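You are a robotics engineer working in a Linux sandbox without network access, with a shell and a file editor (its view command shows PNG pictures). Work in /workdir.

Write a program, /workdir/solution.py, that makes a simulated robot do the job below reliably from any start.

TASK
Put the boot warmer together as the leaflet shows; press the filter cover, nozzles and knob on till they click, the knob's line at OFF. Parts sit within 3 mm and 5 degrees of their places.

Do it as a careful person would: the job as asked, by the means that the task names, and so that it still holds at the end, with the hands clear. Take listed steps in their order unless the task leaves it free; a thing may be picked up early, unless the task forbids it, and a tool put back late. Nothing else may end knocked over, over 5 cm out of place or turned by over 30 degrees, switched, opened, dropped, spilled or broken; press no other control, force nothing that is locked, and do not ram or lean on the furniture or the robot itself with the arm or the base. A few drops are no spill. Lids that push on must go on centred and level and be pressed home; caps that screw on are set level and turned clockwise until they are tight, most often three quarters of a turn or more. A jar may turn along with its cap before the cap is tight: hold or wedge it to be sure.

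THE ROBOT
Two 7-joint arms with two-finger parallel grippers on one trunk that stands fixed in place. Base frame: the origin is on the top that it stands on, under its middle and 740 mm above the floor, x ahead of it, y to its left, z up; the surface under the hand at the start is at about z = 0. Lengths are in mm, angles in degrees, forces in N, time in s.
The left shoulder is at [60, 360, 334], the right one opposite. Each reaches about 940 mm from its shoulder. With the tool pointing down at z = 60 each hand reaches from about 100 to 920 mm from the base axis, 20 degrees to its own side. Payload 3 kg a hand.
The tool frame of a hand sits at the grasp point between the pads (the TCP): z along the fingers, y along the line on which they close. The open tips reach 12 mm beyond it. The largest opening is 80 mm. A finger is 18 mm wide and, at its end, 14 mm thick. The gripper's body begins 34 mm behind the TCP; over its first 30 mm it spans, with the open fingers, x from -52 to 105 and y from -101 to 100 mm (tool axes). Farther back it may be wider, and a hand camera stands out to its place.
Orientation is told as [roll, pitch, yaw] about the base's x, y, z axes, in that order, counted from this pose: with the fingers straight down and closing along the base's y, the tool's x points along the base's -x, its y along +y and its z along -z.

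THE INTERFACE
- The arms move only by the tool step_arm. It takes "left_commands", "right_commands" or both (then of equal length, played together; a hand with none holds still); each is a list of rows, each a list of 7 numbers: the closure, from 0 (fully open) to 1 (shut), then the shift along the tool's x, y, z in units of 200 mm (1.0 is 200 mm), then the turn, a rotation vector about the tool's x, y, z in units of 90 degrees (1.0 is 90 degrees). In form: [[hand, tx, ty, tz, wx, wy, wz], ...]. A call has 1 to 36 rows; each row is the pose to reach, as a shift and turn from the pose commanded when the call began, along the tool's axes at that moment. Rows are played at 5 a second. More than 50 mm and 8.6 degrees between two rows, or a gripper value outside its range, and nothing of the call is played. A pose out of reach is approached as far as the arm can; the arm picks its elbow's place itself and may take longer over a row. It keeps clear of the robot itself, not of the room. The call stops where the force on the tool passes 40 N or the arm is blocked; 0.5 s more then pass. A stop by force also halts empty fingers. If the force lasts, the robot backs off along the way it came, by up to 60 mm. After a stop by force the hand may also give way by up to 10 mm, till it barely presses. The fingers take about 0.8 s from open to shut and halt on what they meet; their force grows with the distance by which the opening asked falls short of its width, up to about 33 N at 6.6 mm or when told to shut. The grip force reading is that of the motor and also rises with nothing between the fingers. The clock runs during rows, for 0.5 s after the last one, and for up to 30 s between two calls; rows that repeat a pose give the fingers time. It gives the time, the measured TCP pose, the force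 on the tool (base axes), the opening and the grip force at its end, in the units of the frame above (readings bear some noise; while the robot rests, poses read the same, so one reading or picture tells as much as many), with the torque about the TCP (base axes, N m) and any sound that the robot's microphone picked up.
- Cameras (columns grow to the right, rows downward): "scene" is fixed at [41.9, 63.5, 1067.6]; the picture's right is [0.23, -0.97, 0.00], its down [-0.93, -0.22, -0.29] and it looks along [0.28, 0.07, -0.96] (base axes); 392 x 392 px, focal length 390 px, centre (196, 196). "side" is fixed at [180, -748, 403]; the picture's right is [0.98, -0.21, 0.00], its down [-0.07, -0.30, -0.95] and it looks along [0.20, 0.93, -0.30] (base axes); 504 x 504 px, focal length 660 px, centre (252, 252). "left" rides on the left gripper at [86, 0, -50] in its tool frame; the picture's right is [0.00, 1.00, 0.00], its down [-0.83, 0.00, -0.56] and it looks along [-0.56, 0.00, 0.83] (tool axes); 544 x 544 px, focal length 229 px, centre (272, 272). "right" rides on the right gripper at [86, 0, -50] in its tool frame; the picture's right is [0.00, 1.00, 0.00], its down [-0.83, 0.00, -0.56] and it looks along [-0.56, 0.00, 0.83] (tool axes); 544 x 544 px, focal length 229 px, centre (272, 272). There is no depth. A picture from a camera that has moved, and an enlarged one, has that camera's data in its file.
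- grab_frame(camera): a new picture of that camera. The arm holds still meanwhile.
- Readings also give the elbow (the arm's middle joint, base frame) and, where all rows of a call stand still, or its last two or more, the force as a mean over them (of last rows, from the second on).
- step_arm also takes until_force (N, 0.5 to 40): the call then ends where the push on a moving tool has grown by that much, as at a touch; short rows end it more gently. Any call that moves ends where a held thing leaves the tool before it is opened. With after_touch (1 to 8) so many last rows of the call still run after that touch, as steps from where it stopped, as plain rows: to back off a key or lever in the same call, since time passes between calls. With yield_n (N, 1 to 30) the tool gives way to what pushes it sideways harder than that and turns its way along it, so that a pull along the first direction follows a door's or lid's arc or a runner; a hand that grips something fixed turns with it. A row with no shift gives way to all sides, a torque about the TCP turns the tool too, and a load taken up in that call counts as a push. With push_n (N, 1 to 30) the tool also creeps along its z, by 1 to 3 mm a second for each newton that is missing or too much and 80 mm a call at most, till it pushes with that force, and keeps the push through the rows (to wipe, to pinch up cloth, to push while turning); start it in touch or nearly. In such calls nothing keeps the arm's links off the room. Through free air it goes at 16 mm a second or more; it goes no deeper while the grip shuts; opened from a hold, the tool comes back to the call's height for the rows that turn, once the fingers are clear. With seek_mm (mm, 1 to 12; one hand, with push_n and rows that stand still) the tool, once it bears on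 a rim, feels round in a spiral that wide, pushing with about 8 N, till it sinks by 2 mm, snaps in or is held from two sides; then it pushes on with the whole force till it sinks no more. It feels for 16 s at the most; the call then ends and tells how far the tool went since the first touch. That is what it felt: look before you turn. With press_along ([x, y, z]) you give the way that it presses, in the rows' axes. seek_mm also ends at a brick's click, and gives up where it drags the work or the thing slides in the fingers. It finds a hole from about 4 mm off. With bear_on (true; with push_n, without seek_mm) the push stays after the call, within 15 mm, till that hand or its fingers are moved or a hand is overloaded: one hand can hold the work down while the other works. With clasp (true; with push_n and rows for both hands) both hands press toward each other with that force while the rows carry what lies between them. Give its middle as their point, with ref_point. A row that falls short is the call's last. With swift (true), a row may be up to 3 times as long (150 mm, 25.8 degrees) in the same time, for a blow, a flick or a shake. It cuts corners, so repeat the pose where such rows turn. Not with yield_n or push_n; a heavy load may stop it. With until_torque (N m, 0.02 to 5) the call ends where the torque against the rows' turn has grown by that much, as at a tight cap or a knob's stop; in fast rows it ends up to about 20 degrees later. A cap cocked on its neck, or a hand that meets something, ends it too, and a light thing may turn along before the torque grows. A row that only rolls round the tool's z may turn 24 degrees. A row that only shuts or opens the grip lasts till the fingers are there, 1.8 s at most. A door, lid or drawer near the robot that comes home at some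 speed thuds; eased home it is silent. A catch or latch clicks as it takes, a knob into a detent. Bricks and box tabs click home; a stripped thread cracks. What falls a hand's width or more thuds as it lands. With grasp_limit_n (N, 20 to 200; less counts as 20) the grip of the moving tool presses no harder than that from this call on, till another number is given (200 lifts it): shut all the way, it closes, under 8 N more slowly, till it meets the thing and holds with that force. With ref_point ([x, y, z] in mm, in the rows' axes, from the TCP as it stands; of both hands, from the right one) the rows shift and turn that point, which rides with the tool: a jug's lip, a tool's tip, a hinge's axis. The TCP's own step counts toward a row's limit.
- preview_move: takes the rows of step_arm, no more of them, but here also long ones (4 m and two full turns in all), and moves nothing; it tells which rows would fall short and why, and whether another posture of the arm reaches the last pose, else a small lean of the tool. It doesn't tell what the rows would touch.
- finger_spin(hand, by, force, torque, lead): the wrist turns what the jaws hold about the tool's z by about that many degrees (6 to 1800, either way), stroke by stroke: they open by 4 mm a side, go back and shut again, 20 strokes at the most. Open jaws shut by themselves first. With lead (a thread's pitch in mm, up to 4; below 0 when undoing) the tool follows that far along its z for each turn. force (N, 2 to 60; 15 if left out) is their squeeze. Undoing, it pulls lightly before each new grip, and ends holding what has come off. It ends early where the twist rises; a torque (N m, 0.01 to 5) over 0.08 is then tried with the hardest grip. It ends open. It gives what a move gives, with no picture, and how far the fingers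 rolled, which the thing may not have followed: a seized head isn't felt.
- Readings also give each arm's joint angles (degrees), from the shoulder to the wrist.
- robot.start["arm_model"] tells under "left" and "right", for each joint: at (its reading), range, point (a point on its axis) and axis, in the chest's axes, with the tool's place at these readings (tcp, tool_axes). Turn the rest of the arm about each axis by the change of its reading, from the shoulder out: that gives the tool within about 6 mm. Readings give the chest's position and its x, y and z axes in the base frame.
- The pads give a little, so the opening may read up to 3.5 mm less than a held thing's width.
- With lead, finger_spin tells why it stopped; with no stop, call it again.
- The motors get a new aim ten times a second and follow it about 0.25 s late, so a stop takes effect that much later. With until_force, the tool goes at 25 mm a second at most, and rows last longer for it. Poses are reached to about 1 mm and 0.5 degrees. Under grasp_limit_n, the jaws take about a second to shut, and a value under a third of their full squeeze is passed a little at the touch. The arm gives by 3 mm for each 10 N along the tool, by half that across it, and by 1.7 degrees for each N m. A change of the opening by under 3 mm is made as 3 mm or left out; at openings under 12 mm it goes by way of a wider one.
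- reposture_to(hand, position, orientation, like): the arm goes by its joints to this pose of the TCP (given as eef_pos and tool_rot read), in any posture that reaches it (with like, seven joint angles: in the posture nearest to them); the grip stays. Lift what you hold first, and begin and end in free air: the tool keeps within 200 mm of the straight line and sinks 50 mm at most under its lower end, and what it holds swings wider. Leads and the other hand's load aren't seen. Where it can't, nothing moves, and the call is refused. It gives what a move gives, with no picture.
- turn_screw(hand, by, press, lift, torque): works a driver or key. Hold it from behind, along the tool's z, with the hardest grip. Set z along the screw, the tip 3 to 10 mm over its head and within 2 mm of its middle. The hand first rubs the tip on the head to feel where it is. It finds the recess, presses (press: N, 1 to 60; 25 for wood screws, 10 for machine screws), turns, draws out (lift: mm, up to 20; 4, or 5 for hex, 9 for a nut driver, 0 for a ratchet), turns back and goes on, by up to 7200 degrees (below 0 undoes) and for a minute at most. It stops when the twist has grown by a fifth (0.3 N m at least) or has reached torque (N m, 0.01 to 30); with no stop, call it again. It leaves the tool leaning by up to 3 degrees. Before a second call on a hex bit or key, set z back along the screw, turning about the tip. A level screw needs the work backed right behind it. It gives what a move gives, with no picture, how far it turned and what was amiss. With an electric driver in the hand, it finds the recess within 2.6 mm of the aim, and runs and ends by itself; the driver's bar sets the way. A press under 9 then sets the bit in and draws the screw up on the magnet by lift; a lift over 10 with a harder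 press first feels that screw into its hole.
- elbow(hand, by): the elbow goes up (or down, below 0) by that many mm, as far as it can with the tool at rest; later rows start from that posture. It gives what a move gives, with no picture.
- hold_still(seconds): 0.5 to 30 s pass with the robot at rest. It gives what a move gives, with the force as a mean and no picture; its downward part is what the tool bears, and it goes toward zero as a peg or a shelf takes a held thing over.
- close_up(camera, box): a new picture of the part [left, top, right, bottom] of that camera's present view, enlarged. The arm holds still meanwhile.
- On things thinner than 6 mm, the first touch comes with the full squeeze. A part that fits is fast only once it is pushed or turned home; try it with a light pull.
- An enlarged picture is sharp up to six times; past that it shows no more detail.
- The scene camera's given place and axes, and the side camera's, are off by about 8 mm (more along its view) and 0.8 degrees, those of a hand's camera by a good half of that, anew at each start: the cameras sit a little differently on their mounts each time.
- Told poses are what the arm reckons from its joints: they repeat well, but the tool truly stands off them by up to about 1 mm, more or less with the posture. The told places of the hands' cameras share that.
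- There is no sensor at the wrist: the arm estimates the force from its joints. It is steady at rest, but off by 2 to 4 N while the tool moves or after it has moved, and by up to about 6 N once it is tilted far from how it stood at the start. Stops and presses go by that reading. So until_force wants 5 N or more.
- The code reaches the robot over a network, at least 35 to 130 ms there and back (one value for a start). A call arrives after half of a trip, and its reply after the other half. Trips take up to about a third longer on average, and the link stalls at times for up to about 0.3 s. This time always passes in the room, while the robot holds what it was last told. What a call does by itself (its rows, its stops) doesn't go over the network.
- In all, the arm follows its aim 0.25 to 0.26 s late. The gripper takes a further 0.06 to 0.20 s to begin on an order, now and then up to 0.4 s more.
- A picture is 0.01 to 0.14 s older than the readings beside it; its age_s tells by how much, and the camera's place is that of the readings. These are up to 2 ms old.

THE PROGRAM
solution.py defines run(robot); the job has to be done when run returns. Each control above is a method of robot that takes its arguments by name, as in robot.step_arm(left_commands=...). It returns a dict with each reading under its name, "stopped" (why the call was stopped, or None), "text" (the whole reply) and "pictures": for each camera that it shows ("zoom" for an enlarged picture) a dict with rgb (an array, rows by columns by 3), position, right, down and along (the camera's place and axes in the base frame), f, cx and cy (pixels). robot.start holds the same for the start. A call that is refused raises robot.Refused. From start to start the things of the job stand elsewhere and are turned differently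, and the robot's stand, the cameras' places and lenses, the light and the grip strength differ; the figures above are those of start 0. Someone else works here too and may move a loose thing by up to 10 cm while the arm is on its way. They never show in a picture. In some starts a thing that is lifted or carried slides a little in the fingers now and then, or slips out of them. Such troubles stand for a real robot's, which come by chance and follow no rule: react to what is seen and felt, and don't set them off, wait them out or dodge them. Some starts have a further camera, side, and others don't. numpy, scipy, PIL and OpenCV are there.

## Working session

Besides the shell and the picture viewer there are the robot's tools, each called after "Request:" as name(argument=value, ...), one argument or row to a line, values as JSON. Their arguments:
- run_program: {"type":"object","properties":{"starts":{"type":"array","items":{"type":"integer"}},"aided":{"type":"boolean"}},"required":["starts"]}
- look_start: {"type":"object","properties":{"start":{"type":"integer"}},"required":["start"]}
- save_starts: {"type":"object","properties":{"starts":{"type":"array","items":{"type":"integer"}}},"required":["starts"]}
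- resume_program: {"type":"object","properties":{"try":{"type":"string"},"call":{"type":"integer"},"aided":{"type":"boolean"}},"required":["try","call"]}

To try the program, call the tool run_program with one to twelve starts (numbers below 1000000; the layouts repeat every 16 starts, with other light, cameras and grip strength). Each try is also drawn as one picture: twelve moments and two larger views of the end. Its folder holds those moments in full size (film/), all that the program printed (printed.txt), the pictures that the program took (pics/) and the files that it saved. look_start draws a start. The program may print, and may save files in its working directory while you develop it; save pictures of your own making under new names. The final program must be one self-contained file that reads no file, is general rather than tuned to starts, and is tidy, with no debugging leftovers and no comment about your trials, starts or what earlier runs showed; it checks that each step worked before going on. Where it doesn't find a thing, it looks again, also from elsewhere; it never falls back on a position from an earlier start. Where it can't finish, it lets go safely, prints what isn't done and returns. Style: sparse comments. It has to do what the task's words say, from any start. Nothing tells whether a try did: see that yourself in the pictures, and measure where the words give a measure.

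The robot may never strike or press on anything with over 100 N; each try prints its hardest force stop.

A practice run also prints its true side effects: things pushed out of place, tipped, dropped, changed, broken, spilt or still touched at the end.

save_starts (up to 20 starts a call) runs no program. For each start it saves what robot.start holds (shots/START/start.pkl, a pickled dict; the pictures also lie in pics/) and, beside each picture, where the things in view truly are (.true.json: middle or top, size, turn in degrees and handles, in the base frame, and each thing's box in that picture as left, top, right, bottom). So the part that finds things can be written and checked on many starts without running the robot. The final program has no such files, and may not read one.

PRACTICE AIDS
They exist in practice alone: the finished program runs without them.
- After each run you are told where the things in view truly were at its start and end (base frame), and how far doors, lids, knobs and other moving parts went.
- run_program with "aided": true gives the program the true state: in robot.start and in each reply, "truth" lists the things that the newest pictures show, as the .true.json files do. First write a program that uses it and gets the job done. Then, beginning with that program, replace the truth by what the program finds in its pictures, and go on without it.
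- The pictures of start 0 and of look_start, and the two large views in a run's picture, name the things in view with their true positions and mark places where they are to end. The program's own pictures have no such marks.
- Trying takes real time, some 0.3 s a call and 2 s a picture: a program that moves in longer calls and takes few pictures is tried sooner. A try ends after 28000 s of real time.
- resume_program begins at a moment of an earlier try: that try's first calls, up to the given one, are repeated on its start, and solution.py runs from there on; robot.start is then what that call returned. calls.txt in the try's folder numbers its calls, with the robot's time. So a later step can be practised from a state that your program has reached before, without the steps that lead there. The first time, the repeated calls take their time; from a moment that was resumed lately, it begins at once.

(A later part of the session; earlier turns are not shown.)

View /tmp/a.png

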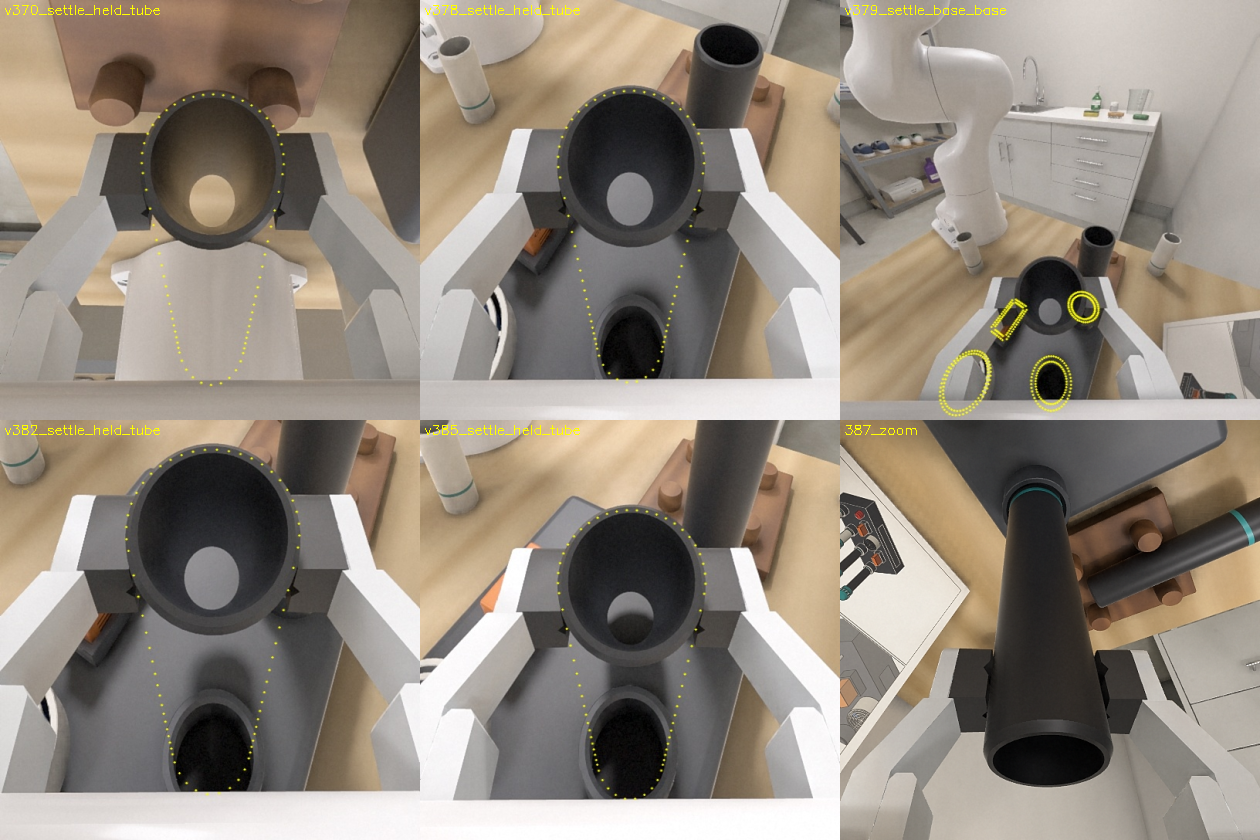

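```bash
cd /workdir && wc -l src/*.py && cat src/a_geometry.py src/b_arm.py src/c_things.py
```

```text
  103 src/a_geometry.py
  103 src/b_arm.py
  126 src/c_things.py
  413 src/d_plan.py
  553 src/e_vision.py
  153 src/f_robot.py
  406 src/g_task.py
 1857 total
"""Assembles the boot warmer in the leaflet's order, with both arms and their hand cameras."""
import contextlib
import functools
import itertools

import cv2
import numpy as np
from scipy.ndimage import gaussian_filter1d
from scipy.sparse.csgraph import dijkstra
from scipy.spatial.transform import Rotation

X, Y, Z = np.eye(3)
TOOL_DOWN = np.diag([-1.0, 1.0, -1.0])
HANDS = ("left", "right")


# ---------------------------------------------------------------- geometry

def unit(v):
    v = np.asarray(v, float)
    return v / np.maximum(np.linalg.norm(v, axis=-1, keepdims=True), 1e-9)


def turn(axis, degrees):
    return Rotation.from_rotvec(np.multiply.outer(degrees, axis), degrees=True).as_matrix()


def pose(p=(0, 0, 0), R=np.eye(3)):
    T = np.eye(4)
    T[:3, :3], T[:3, 3] = R, p
    return T


def shifted(T, by):
    T = T.copy()
    T[..., :3, 3] += by
    return T


def place(T, points):
    return np.asarray(points, float) @ np.swapaxes(T[..., :3, :3], -1, -2) + T[..., None, :3, 3]


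def gap_between(A, B):
    angle = Rotation.from_matrix(A[:3, :3].T @ B[:3, :3]).magnitude()
    return np.linalg.norm(A[:3, 3] - B[:3, 3]), np.degrees(angle)


def ring(r, z, n=36):
    a = np.arange(n) * 2 * np.pi / n
    return np.stack([r * np.cos(a), r * np.sin(a), np.full(n, float(z))], 1)


def corners(low, high):
    return np.array(list(itertools.product(*zip(low, high))), float)


def skin(low, high, spacing):
    """Points over the surface of a box."""
    axes = [np.linspace(a, b, max(2, int(np.ceil((b - a) / spacing)) + 1)) for a, b in zip(low, high)]
    grid = np.stack(np.meshgrid(*axes), -1).reshape(-1, 3)
    return grid[((grid == low) | (grid == high)).any(1)]


class Solid:
    """A box, or a cylinder along its own z."""

    def __init__(self, low, high, round_=False, T=np.eye(4)):
        self.low, self.high, self.round = np.array(low, float), np.array(high, float), round_
        self.T, self.half = T, (self.high - self.low) / 2
        self.R = T[:3, :3]
        self.centre = T[:3, 3] + self.R @ (self.low + self.half)
        self.reach = np.linalg.norm(self.half)

    def at(self, T):
        return Solid(self.low, self.high, self.round, T @ self.T)

    def distance(self, points):
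        p = (points - self.centre) @ self.R
        if self.round:
            d = np.stack([np.hypot(p[..., 0], p[..., 1]) - self.half[0], abs(p[..., 2]) - self.half[2]], -1)
        else:
            d = abs(p) - self.half
        return np.linalg.norm(np.maximum(d, 0), axis=-1) + np.minimum(d.max(-1), 0)

    def entry(self, eye, rays, grow=0.0):
        """At which multiple of each ray from the eye the solid begins; infinite where it is missed."""
        o, d = (eye - self.centre) @ self.R, rays @ self.R
        d = np.where(abs(d) < 1e-9, 1e-9, d)
        half = self.half + grow
        t = np.stack([(-half - o) / d, (half - o) / d])
        enter, leave = t.min(0).max(-1), t.max(0).min(-1)
        if self.round:
            a, b = d[..., 0] ** 2 + d[..., 1] ** 2, d[..., :2] @ o[:2]
            root = np.sqrt(np.maximum(b * b - a * (o[:2] @ o[:2] - half[0] ** 2), 0))
            enter, leave = np.maximum(enter, (-b - root) / a), np.minimum(leave, (-b + root) / a)
        return np.where((enter < leave) & (leave > 0), enter, np.inf)


def cylinder(r, z0, z1, x=0.0, y=0.0):
    return Solid((x - r, y - r, z0), (x + r, y + r, z1), True)


# ---------------------------------------------------------------- the arms' shape and kinematics

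PALM = [Solid((-23, -101, -62), (23, 101, -33)), Solid((-32, -104, -104), (32, 104, -62)),
        Solid((-53, -24, -82), (-25, 24, -41)), Solid((72, -15, -83), (110, 15, -46)),
        Solid((30, -7, -110), (80, 7, -68)), Solid((-45, -100, -158), (45, 90, -104))]
PALM_POINTS = np.vstack([skin(s.low, s.high, 14 if s.high[2] > -50 else 22) for s in PALM])


def fingers(gap):
    sections = [(-6, 12, 0, 14, 9), (-16, -6, 6, 20, 10), (-34, -16, 11, 26, 11)]
    return [Solid((-w, min(s * (gap / 2 + a), s * (gap / 2 + b)), z0), (w, max(s * (gap / 2 + a), s * (gap / 2 + b)), z1))
            for z0, z1, a, b, w in sections for s in (-1, 1)]


def finger_points(gap):
    return np.vstack([skin(s.low, s.high, 9.5) for s in fingers(gap)])


class Chain:
    """Kinematics of one arm, for whole batches of postures, and spheres that cover its links."""

    def __init__(self, model, chest):
        self.rest = np.array(model["at"], float)
        self.low, self.high = np.array(model["range"], float).T
        self.points = place(chest, model["point"])
        self.axes = unit(np.array(model["axis"]) @ chest[:3, :3].T)
        tool = Rotation.from_matrix(np.array(model["tool_axes"]).T).as_matrix()
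        self.tool = chest @ pose(model["tcp"], tool)
        self.shoulder = self.points[0]
        cross = np.cross(np.eye(3), self.axes[:, None])
        self.skew, self.skew2 = cross, cross @ cross
        self.cover_links()

    def cover_links(self):
        shoulder, upper, elbow, wrist, flange = self.points[[0, 2, 3, 4, 6]]
        a2, a4, a6 = self.axes[[1, 3, 5]]
        up = unit(upper - shoulder)
        fore = self.axes[4] * np.sign(self.axes[4] @ (wrist - elbow))
        down = self.tool[:3, 2]
        neck = flange - down * ((flange - wrist) @ down)
        rods = [(0, shoulder - 200 * Z, shoulder, 60, 5), (1, shoulder - 72 * a2, shoulder + 72 * a2, 60, 4),
                (1, shoulder - 70 * Z - 35 * a2, shoulder - 70 * Z - 35 * a2, 62, 1),
                (2, shoulder + 70 * up + 35 * a2, shoulder + 260 * up, 62, 5),
                (3, elbow - 55 * a4, elbow + 55 * a4, 60, 3), (3, upper - 50 * up, elbow, 58, 3),
                (4, elbow, wrist - 300 * fore, 60, 3), (5, wrist - 280 * fore, wrist - 215 * fore, 60, 3),
                (5, wrist - 170 * fore + 55 * a6, wrist - 50 * fore + 85 * a6, 40, 5),
                (5, wrist + 5 * a6, wrist + 82 * a6, 52, 3), (6, wrist, neck, 54, 3),
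                (6, neck - 35 * down, neck + 62 * down, 50, 4)]
        self.link = np.concatenate([[rod[0]] * rod[4] for rod in rods])
        self.balls = np.vstack([np.linspace(a, b, n) for _, a, b, _, n in rods])
        self.radii = np.concatenate([[float(rod[3])] * rod[4] for rod in rods])
        hand = [(0, y, z, 40) for y in (-72, -25, 25, 72) for z in (-68, -122)]
        hand += [(91, 0, -64, 26), (55, 0, -85, 20), (-38, 0, -62, 30), (0, -42, -10, 28), (0, 42, -10, 28)]
        hand = np.array(hand, float)
        self.link = np.concatenate([self.link, [7] * len(hand)])
        self.balls = np.vstack([self.balls, place(self.tool, hand[:, :3])])
        self.radii = np.concatenate([self.radii, hand[:, 3]])

    def motions(self, q):
        """How each link has moved from rest: [..., 8, 4, 4]."""
        angle = np.radians(q - self.rest)[..., None, None]
        R = np.eye(3) + np.sin(angle) * self.skew + (1 - np.cos(angle)) * self.skew2
        step = np.zeros(R.shape[:-2] + (4, 4))
        step[..., :3, :3], step[..., 3, 3] = R, 1
        step[..., :3, 3] = self.points - (R @ self.points[..., None])[..., 0]
        out = [np.broadcast_to(np.eye(4), step.shape[:-3] + (4, 4))]
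        for j in range(7):
            out.append(out[-1] @ step[..., j, :, :])
        return np.stack(out, -3)

    def forward(self, q):
        return self.motions(q)[..., 7, :, :] @ self.tool

    def spheres(self, q):
        M = self.motions(q)[..., self.link, :, :]
        return (M[..., :3, :3] @ self.balls[..., None])[..., 0] + M[..., :3, 3]

    def solve(self, T, q, rounds=40, margin=3.0):
        """Moves the postures q [n, 7] by the least that brings the tool to T; also tells which arrived."""
        q, T = np.array(q, float), np.broadcast_to(T, (len(q), 4, 4))
        arrived, busy = np.zeros(len(q), bool), np.arange(len(q))
        for _ in range(rounds):
            M = self.motions(q[busy])
            now = M[:, 7] @ self.tool
            spin = Rotation.from_matrix(T[busy, :3, :3] @ now[:, :3, :3].transpose(0, 2, 1)).as_rotvec()
            error = np.hstack([(T[busy, :3, 3] - now[:, :3, 3]) / 300, spin])
            done = np.linalg.norm(error, axis=1) < 1e-3
            arrived[busy[done]] = True
            busy, M, now, error = busy[~done], M[~done, :7], now[~done], error[~done]
            if not len(busy):
                break
            axes = (M[..., :3, :3] @ self.axes[..., None])[..., 0]
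            points = (M[..., :3, :3] @ self.points[..., None])[..., 0] + M[..., :3, 3]
            Jt = np.concatenate([np.cross(axes, now[:, None, :3, 3] - points) / 300, axes], -1)
            stuck = (q[busy] <= self.low + margin) | (q[busy] >= self.high - margin)
            Jt = Jt * np.where(stuck, 0.3, 1.0)[..., None]
            step = Jt @ np.linalg.solve(Jt.transpose(0, 2, 1) @ Jt + 2e-3 * np.eye(6), error[..., None])
            step = np.degrees(step[..., 0]) * np.where(stuck, 0.3, 1.0)
            step /= np.maximum(abs(step).max(1, keepdims=True) / 25, 1)
            q[busy] = np.clip(q[busy] + step, self.low + margin, self.high - margin)
        return q, arrived


# ---------------------------------------------------------------- the things on the table

class Kind:
    """The shape of a sort of thing. Its frame has the origin under its middle and z up, as it is fitted."""

    def __init__(self, name, colour, pieces, solids, grips=(), spins=1, soft=False, marks=()):
        self.name, self.colour, self.solids, self.soft = name, colour, solids, soft
        self.pieces = pieces    # convex sets of points that together give its outline
        self.grips = grips      # where the pads may take it: a height on its axis, and how far the tips pass that
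        self.spins = spins      # how many turns about z fit its place equally well
        self.marks = marks      # edges on it: a colour (None for light), points, ways into that colour, and normals
        points = np.vstack(pieces)
        self.size = points.max(0) - points.min(0)
        self.height = self.size[2]
        self.middle = (points.max(0) + points.min(0)) / 2
        self.round = solids[0].round
        self.shell = np.vstack([np.vstack([ring(s.half[0], z, 10) for z in np.linspace(0, self.height, 3 + int(self.height / 20))])
                                if s.round else skin(s.low, s.high, 20) for s in solids[:1]])

    def resting(self, R):
        """The pose in which it lies on z = 0 over the origin, turned by R."""
        points = np.vstack(self.pieces) @ R.T
        middle = R @ self.middle
        return pose((-middle[0], -middle[1], -points[:, 2].min()), R)


def turned(name, colour, *profiles, **more):
    pieces = [np.vstack([ring(r, z, 48) for r, z in profile]) for profile in profiles]
    points = np.vstack(pieces)
    return Kind(name, colour, pieces, [cylinder(points[:, 0].max(), 0, points[:, 2].max())], **more)


def tube(name, colour, h):
    out = ring(1, 0, 96)
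    up = 0 * out + Z
    marks = [(None, BORE * out + h * Z, out, up), (None, BORE * out, out, -up),
             ("teal", 16 * out[::2] + 25 * Z, up[::2], out[::2]), ("teal", 16 * out[::2] + 29 * Z, -up[::2], out[::2])]
    return turned(name, colour, [(14.5, 0), (16, 1.5), (16, h - 1.5), (14.5, h)], spins=24, marks=marks,
                  grips=((h - 19, 9), (h - 12, 4), (h / 2, 9), (h / 2, 4)))


def base_rims():
    points, ways = [], []
    circles = [(xy, r, z) for xy in SOCKETS for r, z in ((-20.9, 86), (16.4, 84.4))]
    for xy, r, z in circles + [(WELL, 23.1, 75.5), (WELL, -25.9, 75.5), (SHAFT, -2.3, 73.3)]:
        way = ring(1, 0, 48 if abs(r) > 5 else 16)
        points.append(abs(r) * way + (*xy, z))
        ways.append(np.sign(r) * way)
    for xy, (a, b, sign), side in itertools.product(SLOTS, ((20.7, 9.7, 1), (24.4, 13.4, -1)), (-1, 1)):
        for way, middle, along, count in ((Y, b * Y, 0.85 * a * X, 14), (X, a * X, 0.7 * b * Y, 7)):
            points.append((*xy, 78) + side * middle + np.linspace(-along, along, count))
            ways.append(np.tile(sign * side * way, (count, 1)))
    return None, np.vstack(points), np.vstack(ways), 0 * np.vstack(ways) + Z


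BORE = 13.6
FILTER = turned("air filter", "blue", [(21.5, 0), (22.5, 1), (22.5, 23), (21.5, 24)],
                grips=((20, 4.5), (12, 8)), spins=24, soft=True)
COVER = turned("filter cover", "white", [(29.5, 0), (29.5, 28)], grips=((18, 9), (22, 5)), spins=24)
KNOB = turned("timer knob", "red", [(15, 0), (15, 18.5), (13.5, 20)], grips=((14, 9), (16, 5), (10, 7)))
NOZZLE = turned("nozzle", "teal", [(20, 0), (20, 14)],
                [(20, 14), (22, 17), (22, 28), (17.5, 38), (15, 40), (0.5, 42)],
                grips=((22.5, 9), (24.5, 4.5)), spins=24)
LONG_TUBE, SHORT_TUBE = tube("long tube", "dark", 160), tube("short tube", "white", 100)
CARTRIDGE = Kind("charcoal cartridge", "orange", [corners((-20, -9, 0), (20, 9, 42))],
                 [Solid((-20, -9, 0), (20, 9, 42))], grips=((32, 9), (37, 5), (21, 5)), spins=2)
TUBES = (LONG_TUBE, SHORT_TUBE)
KIT = {FILTER: 1, COVER: 1, CARTRIDGE: 2, KNOB: 1, LONG_TUBE: 2, SHORT_TUBE: 2, NOZZLE: 4}

DECK = 60.0
SOCKETS = [(x, 42.0) for x in (-135.0, -45.0, 45.0, 135.0)]
SLOTS = [(-72.0, -40.0), (72.0, -40.0)]
WELL, SHAFT = (0.0, -40.0), (132.0, -40.0)
BASE = Kind("warmer base", "dark",
            [np.vstack([ring(r, z, 16) + (x, y, 0) for x in (-160, 160) for y in (-75, 75) for r, z in ((1, 0), (5, 3), (5, 57), (4, 59), (2, 60))])]
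            + [np.vstack([ring(21, z) + (*xy, 0) for z in (DECK, 86)]) for xy in SOCKETS],
            [Solid((-165, -80, 0), (165, 80, DECK)), cylinder(26, DECK, 76, *WELL), cylinder(3, DECK, 74, *SHAFT)]
            + [cylinder(21, DECK, 86, *xy) for xy in SOCKETS]
            + [Solid((x - 24.5, y - 13.5, DECK), (x + 24.5, y + 13.5, 78)) for x, y in SLOTS], marks=[base_rims()])
COLLAR = turned("socket", "dark", [(21, 0), (21, 26)], grips=((14, 9),))
BOARD = Kind("peg board", "brown", [corners((-62.5, -62.5, 0), (62.5, 62.5, 16))],
             [Solid((-62.5, -62.5, 0), (62.5, 62.5, 16))]
             + [cylinder(12, 16, 36, x, y) for x in (-35, 35) for y in (-35, 35)])
LEAN = pose(R=turn(X, -28))
LEAFLET = Kind("leaflet", "white", [place(LEAN, corners((-210, 0, 0), (210, 1, 300)))],
               [Solid((-210, 0, 0), (210, 60, 300), T=LEAN)])

TABLE = Solid((-400, -1500, -100), (1200, 1500, 0))
FIXTURES = [TABLE, Solid((735, -1500, 0), (900, 1500, 1500)), cylinder(46, 0, 105),
            Solid((-100, -30, 90), (62, 30, 135)), Solid((-250, -25, 135), (22, 25, 1100))]
UNSEEN = [Solid((-60, -1500, 0), (735, 1500, 180)), Solid((420, -1500, 0), (735, 1500, 285))]


class Thing:
    def __init__(self, kind, T):
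        self.kind, self.T, self.fitted = kind, T, False

    @property
    def solids(self):
        return [s.at(self.T) for s in self.kind.solids]

    @property
    def middle(self):
        return place(self.T, self.kind.middle)[0]

    @property
    def upright(self):
        return self.T[2, 2] > 0.9


class Step:
    """One part of the leaflet: where it goes on the base, and how far it slides to get there."""

    def __init__(self, kind, xy, z, depth, clicks=False):
        self.kind, self.seat, self.depth, self.clicks = kind, pose((*xy, z)), depth, clicks
        self.part = None


def leaflet_steps():
    tubes = [LONG_TUBE, LONG_TUBE, SHORT_TUBE, SHORT_TUBE]
    return ([Step(FILTER, WELL, 62, 14), Step(COVER, WELL, 62, 24, True)]
            + [Step(CARTRIDGE, xy, 62, 16) for xy in SLOTS] + [Step(KNOB, SHAFT, 63, 11, True)]
            + [Step(kind, xy, 62, 24) for kind, xy in zip(tubes, SOCKETS)]
            + [Step(NOZZLE, xy, 48 + kind.height, 14, True) for kind, xy in zip(tubes[::-1], SOCKETS[::-1])])
```

```bash
cd /workdir && cat src/d_plan.py
```

```text
# ---------------------------------------------------------------- planning

FAR = 60.0
PLAY = 14.0         # the jaws open this much wider than the part
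STAND_OFF = 55.0    # the hand looks from this far above before it goes for a part
HOVER = 20.0        # a part is looked at this far above the rim that takes it
SLIDE, SLIDE_TURN = 46.0, 15.0      # the base may be slid and turned this far to make room for a hand
SWINGS = (0, -22, 22, -45, 45, -70, 70)
PARKED = {"left": np.array([40, -55, 0, 80, 0, 115, -45.0]), "right": np.array([0, -55, 0, 80, 0, 115, -45.0])}


def other_hand(hand):
    return HANDS[hand == "left"]


def room(points, solids, radii=0.0):
    """The least distance from each set of points [n, m, 3] to the solids."""
    centre = points.mean(1)
    spread = (np.linalg.norm(points - centre[:, None], axis=2) + radii).max(1)
    least = np.full(len(points), FAR)
    for solid in solids:
        near = solid.distance(centre) < spread + FAR
        if near.any():
            least[near] = np.minimum(least[near], (solid.distance(points[near]) - radii).min(1))
    return least


def sphere_gaps(a, ra, b, rb):
    square = (a * a).sum(-1)[..., None] + (b * b).sum(-1)[..., None, :] - 2 * a @ np.swapaxes(b, -1, -2)
    return np.sqrt(np.maximum(square, 0)) - np.asarray(ra)[..., None] - rb


def hand_room(T, gap, solids):
    """Spare distance around the hand at the poses T."""
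    return np.minimum(room(place(T, PALM_POINTS), solids) - 4, room(place(T, finger_points(gap)), solids) - 1.5)


def dragged(T, handle, shift):
    """Where the base comes to lie when a point of it is drawn along: its friction lets it turn as it slides."""
    step, gyration = shift * (1, 1, 0) / 6, 99.0 ** 2
    for count in range(6):
        lever = (handle + count * step - T[:3, 3]) * (1, 1, 0)
        move = (gyration * step + lever * (lever @ step)) / (gyration + lever @ lever)
        T = pose(T[:3, 3] + move, turn(Z, np.degrees(np.cross(lever, move)[2] / gyration)) @ T[:3, :3])
    return T


class Grasp:
    """The tool's pose in the frame of a part: spun round its axis, then tilted about the closing line."""

    def __init__(self, kind, grip, spin, tilt):
        R = turn(Z, spin) @ TOOL_DOWN @ turn(Y, tilt)
        self.T = pose(grip[0] * Z - (12 - grip[1]) * R[:, 2], R)
        self.grip, self.spin, self.tilt = grip, spin, tilt
        self.width = kind.size[0] if kind.round else abs(R[:, 1]) @ kind.size
        self.gap = min(self.width + PLAY, 79.0)


@functools.lru_cache(None)
def grasp_families(kind):
    """Grasps that differ only in their spin, with a handicap for each family; the best come first."""
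    families = []
    tilts = [*range(-165, 181, 15), -7.5, 7.5, 22.5, 37.5, 52.5]
    for (rank, grip), tilt in itertools.product(enumerate(kind.grips), tilts):
        for offset in (0,) if kind.round else (0, 90):
            grasps = [Grasp(kind, grip, spin, tilt) for spin in range(offset, 360, 15 if kind.round else 180)]
            if room(place(grasps[0].T[None], PALM_POINTS), kind.solids)[0] > 4:
                poor_view = 4 * (tilt < -15) + (tilt < 0) + 2 * (45 < tilt < 75)
                families.append((abs(tilt) / 15 + poor_view + 2 * rank + offset / 30 + 3 * (tilt % 15 > 0), grasps))
    return sorted(families, key=lambda family: family[0])


class Option:
    """A way for one hand to be at a part: its posture there, and the one above from which it comes."""

    def __init__(self, hand, grasp, q, q_above, cost):
        self.hand, self.grasp, self.q, self.q_above, self.cost = hand, grasp, q, q_above, cost


class Transfer:
    def __init__(self, part, goal, pick, put, cost):
        self.part, self.goal, self.pick, self.put, self.cost = part, goal, pick, put, cost
        self.spin = pose(R=turn(Z, put.grasp.spin - pick.grasp.spin)) if put else None


class Planner:
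    def __init__(self, start):
        chest = pose(start["chest position"], np.array(start["chest axes"]).T)
        self.chains = {h: Chain(start["arm_model"][h], chest) for h in HANDS}
        self.q = {h: np.array(start[h + "_joint angles"], float) for h in HANDS}
        self.things = []
        self.base = self.home = None
        self.unseen = list(UNSEEN)
        self.bare_table = np.zeros((0, 3))
        self.shunned = []
        self.random = np.random.default_rng(0)
        self.fixtures = list(FIXTURES)
        self.trunk = np.array([(*chain.shoulder[:2], z) for chain in self.chains.values() for z in (30, 70, 110, 150)])
        for chain in self.chains.values():
            x, y = chain.shoulder[:2]
            self.fixtures += [cylinder(74, 0, 85, x, y), cylinder(64, 85, 140, x, y),
                              Solid((x - 155, y - 96, 0), (x + 5, y + 96, 95))]

    def obstacles(self, without=()):
        return self.fixtures + self.unseen + [s for t in self.things if t not in without for s in t.solids]

    def loose(self, kind=None):
        return [t for t in self.things if t.kind in KIT and not t.fitted and kind in (None, t.kind)]

    def arm_room(self, hand, q, solids, other_q=None, load=None):
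        """Spare distance of the links from the room, from the other arm and from each other."""
        chain, other = self.chains[hand], self.chains[other_hand(hand)]
        balls, radii, link = chain.spheres(q), chain.radii, chain.link
        moving = (link >= 2) & (link < 7)
        spare = room(balls[:, moving], solids, radii[moving]) - 6
        others = other.spheres(PARKED[other_hand(hand)] if other_q is None else other_q)
        spare = np.minimum(spare, sphere_gaps(balls, radii, others, other.radii).min((1, 2)) - 16)
        spare = np.minimum(spare, sphere_gaps(balls[:, link == 7], radii[link == 7], self.trunk, 102).min((1, 2)))
        for outer, inner in (((link >= 5) & (radii < 60), link <= 2),
                             (link == 7, (link <= 5) & (radii > 39) & (radii != 52))):
            gaps = sphere_gaps(balls[:, outer], radii[outer], balls[:, inner], radii[inner])
            spare = np.minimum(spare, gaps.min((1, 2)) - 4)
        if load is not None:
            points = place(chain.forward(q), load)
            own = sphere_gaps(points, 0.0, balls[:, link <= 5], radii[link <= 5]).min((1, 2))
            theirs = sphere_gaps(points, 0.0, others, other.radii).min((1, 2))
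            spare = np.minimum.reduce([spare, own, theirs, room(points, solids)])
        return spare

    def clearance(self, hand, q, gap, solids, other_q=None, load=None):
        spare = self.arm_room(hand, q, solids, other_q, load)
        return np.minimum(spare, hand_room(self.chains[hand].forward(q), gap, solids))

    def postures(self, hand, T):
        """Postures with the elbow swung this way and that for each pose in T, and which of them reach it."""
        chain, count = self.chains[hand], len(SWINGS)
        wrist = T[:, :3, 3] - 207 * T[:, :3, 2] - chain.shoulder
        sign = np.sign(chain.axes[0, 2])
        q = np.tile([(swing, 25, -swing, 125, swing / 2, 55, -45.0) for swing in SWINGS], (len(T), 1))
        q[:, 0] += np.repeat(sign * np.degrees(np.arctan2(wrist[:, 1], wrist[:, 0])), count)
        T = np.repeat(T, count, 0)
        local = np.einsum("nij,ni->nj", chain.forward(q)[:, :3, :3], T[:, :3, 0])
        q[:, 6] += sign * np.degrees(np.arctan2(local[:, 1], local[:, 0]))
        q, arrived = chain.solve(T, np.clip(q, chain.low + 8, chain.high - 8))
        return q.reshape(-1, count, 7), arrived.reshape(-1, count)

    def strain(self, hand, q):
        """How awkward the postures are, and how far from the present one."""
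        chain = self.chains[hand]
        edge = np.minimum(q - chain.low, chain.high - q)
        return ((np.maximum(16 - edge, 0) ** 2).sum(-1) / 50 + np.maximum(45 - q[..., 3], 0) / 5
                + (abs(q[..., 2]) + abs(q[..., 4])) / 70 + np.maximum(abs(q[..., 4]) - 100, 0) / 4
                + abs(q - self.q[hand]).max(-1) / 150)

    def reach(self, hand, T, handicap=0.0, gap=80.0):
        """The easiest clear posture for any of the poses T, or None."""
        solids = self.obstacles()
        q, ok = self.postures(hand, T)
        cost, q = (self.strain(hand, q) + np.reshape(handicap, (-1, 1)))[ok], q[ok]
        clear = self.clearance(hand, q, gap, solids) > 12 if len(q) else ok
        return q[clear][cost[clear].argmin()] if clear.any() else None

    def options(self, hand, kind, T_part, grasps, solids, rise=STAND_OFF):
        """The best way to come down on the part with each of the grasps."""
        chain, gap = self.chains[hand], grasps[0].gap
        T = T_part @ np.array([g.T for g in grasps])
        lean = np.degrees(np.arccos(np.clip(-T[:, 2, 2], -1, 1)))
        allowed = (lean < (92 if kind in TUBES else 62)) & (abs(T[:, 2, 1]) < 0.2)
        for shunned_hand, T_shunned in self.shunned:
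            allowed &= (shunned_hand != hand) | (abs(T - T_shunned) * (60, 60, 60, 1) > 12).any((1, 2))
        keep, spare = np.flatnonzero(allowed), np.full(len(T), FAR)
        for part in (0, 0.35, 0.7, 1):
            if len(keep):
                near = [s for s in solids if s is not TABLE or part > 0]
                spare[keep] = np.minimum(spare[keep], hand_room(shifted(T[keep], part * rise * Z), gap, near))
                keep = keep[spare[keep] > 0]
        if len(keep):
            pinching = room(place(T[keep], finger_points(grasps[0].width)), solids)
            keep = keep[(hand_room(T[keep], gap, [TABLE]) > 0) & (pinching > -3)]
        if not len(keep):
            return []
        q, ok = self.postures(hand, T[keep])
        index, q = np.repeat(keep, q.shape[1])[ok.ravel()], q[ok]
        if not len(q):
            return []
        above, ok = chain.solve(shifted(T[index], rise * Z), q, 12)
        ok &= abs(above - q).max(1) < 0.35 * rise + 6
        links = np.minimum(self.arm_room(hand, q, solids), self.arm_room(hand, above, solids))
        cost = (np.maximum(self.strain(hand, q), self.strain(hand, above)) + np.maximum(24 - links, 0) / 5
                + np.maximum(18 - spare[index], 0) / 3 + (lean[index] / 25) ** 1.5 + 20 * abs(T[index, 2, 1]))
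        best = {index[i]: Option(hand, grasps[index[i]], q[i], above[i], cost[i])
                for i in np.argsort(-cost) if ok[i] and links[i] > 0}
        return list(best.values())

    def transfer(self, part, goal, rise, spins, fitting=False):
        """The cheapest way to take the part from where it is to the goal, or None."""
        kind, solids, best = part.kind, self.obstacles((part,)), None
        for handicap, grasps in grasp_families(kind):
            if best and handicap + 3 >= best.cost:
                break
            if fitting and not -15 <= grasps[0].tilt <= 90:
                continue
            for hand in HANDS:
                picks = self.options(hand, kind, part.T, grasps, solids)
                puts = self.options(hand, kind, goal, grasps, solids, rise) if picks else []
                for pick, put in itertools.product(picks, puts):
                    cost = handicap + pick.cost + put.cost + abs(pick.q - put.q).max() / 120
                    if (put.grasp.spin - pick.grasp.spin) % (360 / spins) == 0 and (not best or cost < best.cost):
                        best = Transfer(part, goal, pick, put, cost)
        return best

    def in_the_way(self, part, T, rise=STAND_OFF, more=()):
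        """The fewest loose things that keep the hands from the part at T; None if fixed ones do."""
        loose = [t for t in self.loose() if t is not part]
        solids, best, lowest = self.obstacles((part, *loose)) + list(more), None, np.inf
        for handicap, grasps in grasp_families(part.kind):
            if best == [] or handicap + 3 >= lowest:
                break
            for hand in HANDS:
                for option in self.options(hand, part.kind, T, grasps, solids, rise):
                    path = np.linspace(option.q, option.q_above, 4)
                    near = [t for t in loose if np.linalg.norm(t.middle - T[:3, 3]) < 330]
                    things = [t for t in near if self.clearance(hand, path, option.grasp.gap, t.solids).min() < 0]
                    cost = handicap + option.cost + 8 * len(things)
                    if cost < lowest:
                        best, lowest = things, cost
        return best

    def spots(self, part, avoid):
        """Bare places on the table where the part could wait, the roomiest first."""
        points = self.bare_table + 25 * Z
        spare = np.full(len(points), 125.0)
        for solid in self.obstacles((part,)):
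            if solid is not TABLE:
                low = max(part.kind.height, solid.centre[2] + solid.half[2]) < 50
                spare = np.minimum(spare, solid.distance(points) * (1.8 if low else 1))
        score = spare - 0.04 * np.linalg.norm(points - part.middle, axis=1) - 0.03 * abs(points[:, 0] - 400)
        for thing in avoid:
            score -= np.maximum(270 - np.linalg.norm(points - thing.middle, axis=1), 0)
        score[(spare < 45) | (np.linalg.norm(points - part.middle, axis=1) < 50)] = -np.inf
        while len(points) and np.isfinite(score.max()):
            best = score.argmax()
            yield self.bare_table[best]
            score[np.linalg.norm(points - points[best], axis=1) < 70] = -np.inf

    def set_aside(self, part, avoid):
        """A transfer that stands the part on a bare place away from the things to avoid, or None."""
        found = []
        for number, spot in enumerate(itertools.islice(self.spots(part, avoid), 8)):
            for spin in (0,) if part.kind.round else (0, 60, 120):
                transfer = self.transfer(part, pose(spot, self.base.T[:3, :3] @ turn(Z, spin)), STAND_OFF, 24)
                if transfer:
                    found.append((transfer.cost + 2 * number + spin / 60, transfer))
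                    break
            if len(found) == 2:
                break
        if found:
            return min(found, key=lambda entry: entry[0])[1]
        return None if part.upright else self.lay_aside(part, avoid)

    def lay_aside(self, part, avoid):
        """A transfer that lays the lying part where it can be stood up from, or None."""
        before, solids = part.T, [solid for solid in self.obstacles((part,)) if solid is not TABLE]
        for spot in itertools.islice(self.spots(part, avoid), 4):
            found = []
            for yaw in range(0, 360, 45):
                part.T = goal = shifted(part.kind.resting(turn(Z, yaw) @ before[:3, :3]), spot)
                clear = room(place(goal[None], part.kind.shell), solids)[0] > 25
                onward = clear and self.transfer(part, pose(spot), STAND_OFF, 24)
                part.T = before
                if transfer := onward and self.transfer(part, goal, STAND_OFF, 24):
                    found.append((transfer.cost + onward.cost, transfer))
            if found:
                return min(found, key=lambda entry: entry[0])[1]
        return None

    def put_away(self, part, pick):
        """A transfer that stands the part, as it is held, on a bare place; None if there is none."""
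        grasp, solids, found = pick.grasp, self.obstacles((part,)), []
        grasps = [Grasp(part.kind, grasp.grip, grasp.spin + spin, grasp.tilt) for spin in range(0, 360, 15)]
        for number, spot in enumerate(itertools.islice(self.spots(part, ()), 10)):
            found += [Transfer(part, pose(spot), pick, put, put.cost + number)
                      for put in self.options(pick.hand, part.kind, pose(spot), grasps, solids)]
        return min(found, key=lambda transfer: transfer.cost, default=None)

    def collar_grasp(self, collar, shift):
        """The best way to hold a socket's collar all the way along the shift, or None."""
        options = []
        for hand, chain in self.chains.items():
            for option in self.options(hand, COLLAR, collar.T, grasp_families(COLLAR)[0][1], self.obstacles()):
                ends = np.array([option.q, option.q_above])
                ends, ok = chain.solve(shifted(chain.forward(ends), shift), ends, 12)
                if ok.all() and self.clearance(hand, ends, option.grasp.gap, self.obstacles((self.base,))).min() > 5:
                    options.append(option)
        return min(options, key=lambda option: option.cost, default=None)

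    def slide_base(self, part, waiting):
        """A slide of the base that lets a hand get at the part, or the move that has to come before it."""
        base, before, slides = self.base, self.base.T, []

        def strikes(goal, solids):
            now, then = room(place(np.array([before, goal]), BASE.shell), solids)
            return then < min(now - 1, 8)

        for xy, angle in itertools.product(SOCKETS, (0, -15, 15, -35, 35, -60, 60)):
            collar, longest = Thing(COLLAR, before @ pose((*xy, DECK))), {}
            for shift in np.outer(range(8, 80, 3), turn(Z, angle) @ X):
                goal = dragged(before, collar.T[:3, 3], shift)
                struck = [t for t in self.things if t is not base and not t.fitted and strikes(goal, t.solids)]
                distance, spin = gap_between(goal, self.home)
                if (distance > SLIDE or spin > SLIDE_TURN or strikes(goal, self.unseen)
                        or any(t.kind not in KIT or t in waiting for t in struck)):
                    break
                gain = BASE.solids[0].at(goal).distance(part.middle) - 6 * len(struck)
                longest[len(struck)] = gain, collar, shift, goal, struck
            slides += longest.values()
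        for gain, collar, shift, goal, struck in sorted(slides, key=lambda slide: -slide[0])[:10]:
            base.T = goal
            frees = self.in_the_way(part, part.T) is not None
            base.T = before
            if frees and struck:
                if transfer := self.make_way(struck[0], (*waiting, part)):
                    return transfer
            elif frees and (option := self.collar_grasp(collar, shift)):
                return Transfer(collar, shifted(collar.T, shift), option, None, option.cost)
        return None

    def make_way(self, part, waiting=()):
        """A move that frees the part: of the part itself, of a thing in its way, or of the base."""
        if len(waiting) > 3:
            return None
        blockers = self.in_the_way(part, part.T)
        if blockers is None:
            return self.slide_base(part, waiting)
        for thing in blockers:
            if transfer := thing not in waiting and self.make_way(thing, (*waiting, part)):
                return transfer
        return self.set_aside(part, waiting)

    def next_transfer(self, step, seat):
        """What to move next for this step: its part to the seat, or something out of the way."""
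        parts, rise = self.loose(step.kind), step.depth + HOVER
        if step.kind in TUBES:
            fitted = Thing(step.kind, seat)
            for thing in self.loose():
                near = np.linalg.norm((thing.middle - fitted.middle)[:2]) < 260
                if near and self.in_the_way(thing, thing.T, more=fitted.solids) is None:
                    if thing in parts:
                        parts = [thing]
                    elif transfer := self.make_way(thing, (fitted,)):
                        return transfer
        direct = [t for t in (self.transfer(part, seat, rise, step.kind.spins, True) for part in parts) if t]
        if direct:
            return min(direct, key=lambda t: t.cost)
        for thing in self.in_the_way(parts[0], seat, rise) or []:
            if transfer := self.make_way(thing, (Thing(step.kind, seat),)):
                return transfer
        return next(filter(None, map(self.make_way, parts)), None)

    def route(self, hand, start, goal, other_q, gap, held=None, grip=None):
        """Postures that lead the arm to the goal along straight, clear lines of its joints, or None."""
        chain, solids = self.chains[hand], self.obstacles((held,))
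        load = place(grip, held.kind.shell) if held else None

        def spare(q):
            return self.clearance(hand, q, gap, solids, other_q, load)

        ends = spare(np.array([start, goal]))

        def passable(a, b):
            path = chain.spheres(np.linspace(a, b, 5))
            q = np.linspace(a, b, 3 + int(np.linalg.norm(np.diff(path, axis=0), axis=2).sum(0).max() / 14))
            tips = chain.forward(np.vstack([start, goal, q]))[:, :3, 3]
            away = np.linalg.norm(tips[2:, None] - tips[:2], axis=2)
            need = np.minimum(18, (np.minimum(ends, 18) - 1.5 + 0.1 * np.maximum(away - 25, 0)).min(1))
            return (spare(q) >= need).all()

        if passable(start, goal):
            return [goal]
        nodes = np.array([start, goal])
        verdicts = {(0, 1): False}
        for scatter in (0, *(1, 2, 2, 3, 3) * 3):
            rises = np.repeat([[30.0, 70, 120, 190, 280]], 6, 0).ravel()
            seeds = start + np.repeat([0, 0, 0.35, 0.65, 1, 1], 5)[:, None] * (goal - start)
            seeds += scatter * self.random.normal(0, 8, seeds.shape)
            moves = rises[:, None] * (Z + np.repeat([0, 0.6, 0, 0, 0.6, 0], 5)[:, None] * X)
            moves += scatter * self.random.normal(0, 0.2, moves.shape) * (rises[:, None] + 30)
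            seeds = np.clip(seeds, chain.low + 5, chain.high - 5)
            more = chain.solve(shifted(chain.forward(seeds), moves), seeds, 20, 5)[0]
            nodes = np.vstack([nodes, more[spare(more) > min(18, ends.min() + 4)]])
            tips = chain.forward(nodes)[:, :3, 3]
            length = (20 + abs(nodes[:, None] - nodes).max(2) + np.linalg.norm(tips[:, None] - tips, axis=2) / 8
                      + (tips[:, None, 2] + tips[:, 2]) / 30)
            for _ in range(120):
                for (i, j), good in verdicts.items():
                    if not good:
                        length[i, j] = length[j, i] = np.inf
                total, before = dijkstra(length, indices=1, return_predecessors=True)
                if np.isinf(total[0]):
                    break
                path = [0]
                while path[-1] != 1:
                    path.append(before[path[-1]])
                for edge in zip(path, path[1:]):
                    if edge not in verdicts:
                        verdicts[edge] = passable(*nodes[list(edge)])
                    if not verdicts[edge]:
                        break
                else:
                    return list(nodes[path[1:]])
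        return None
```

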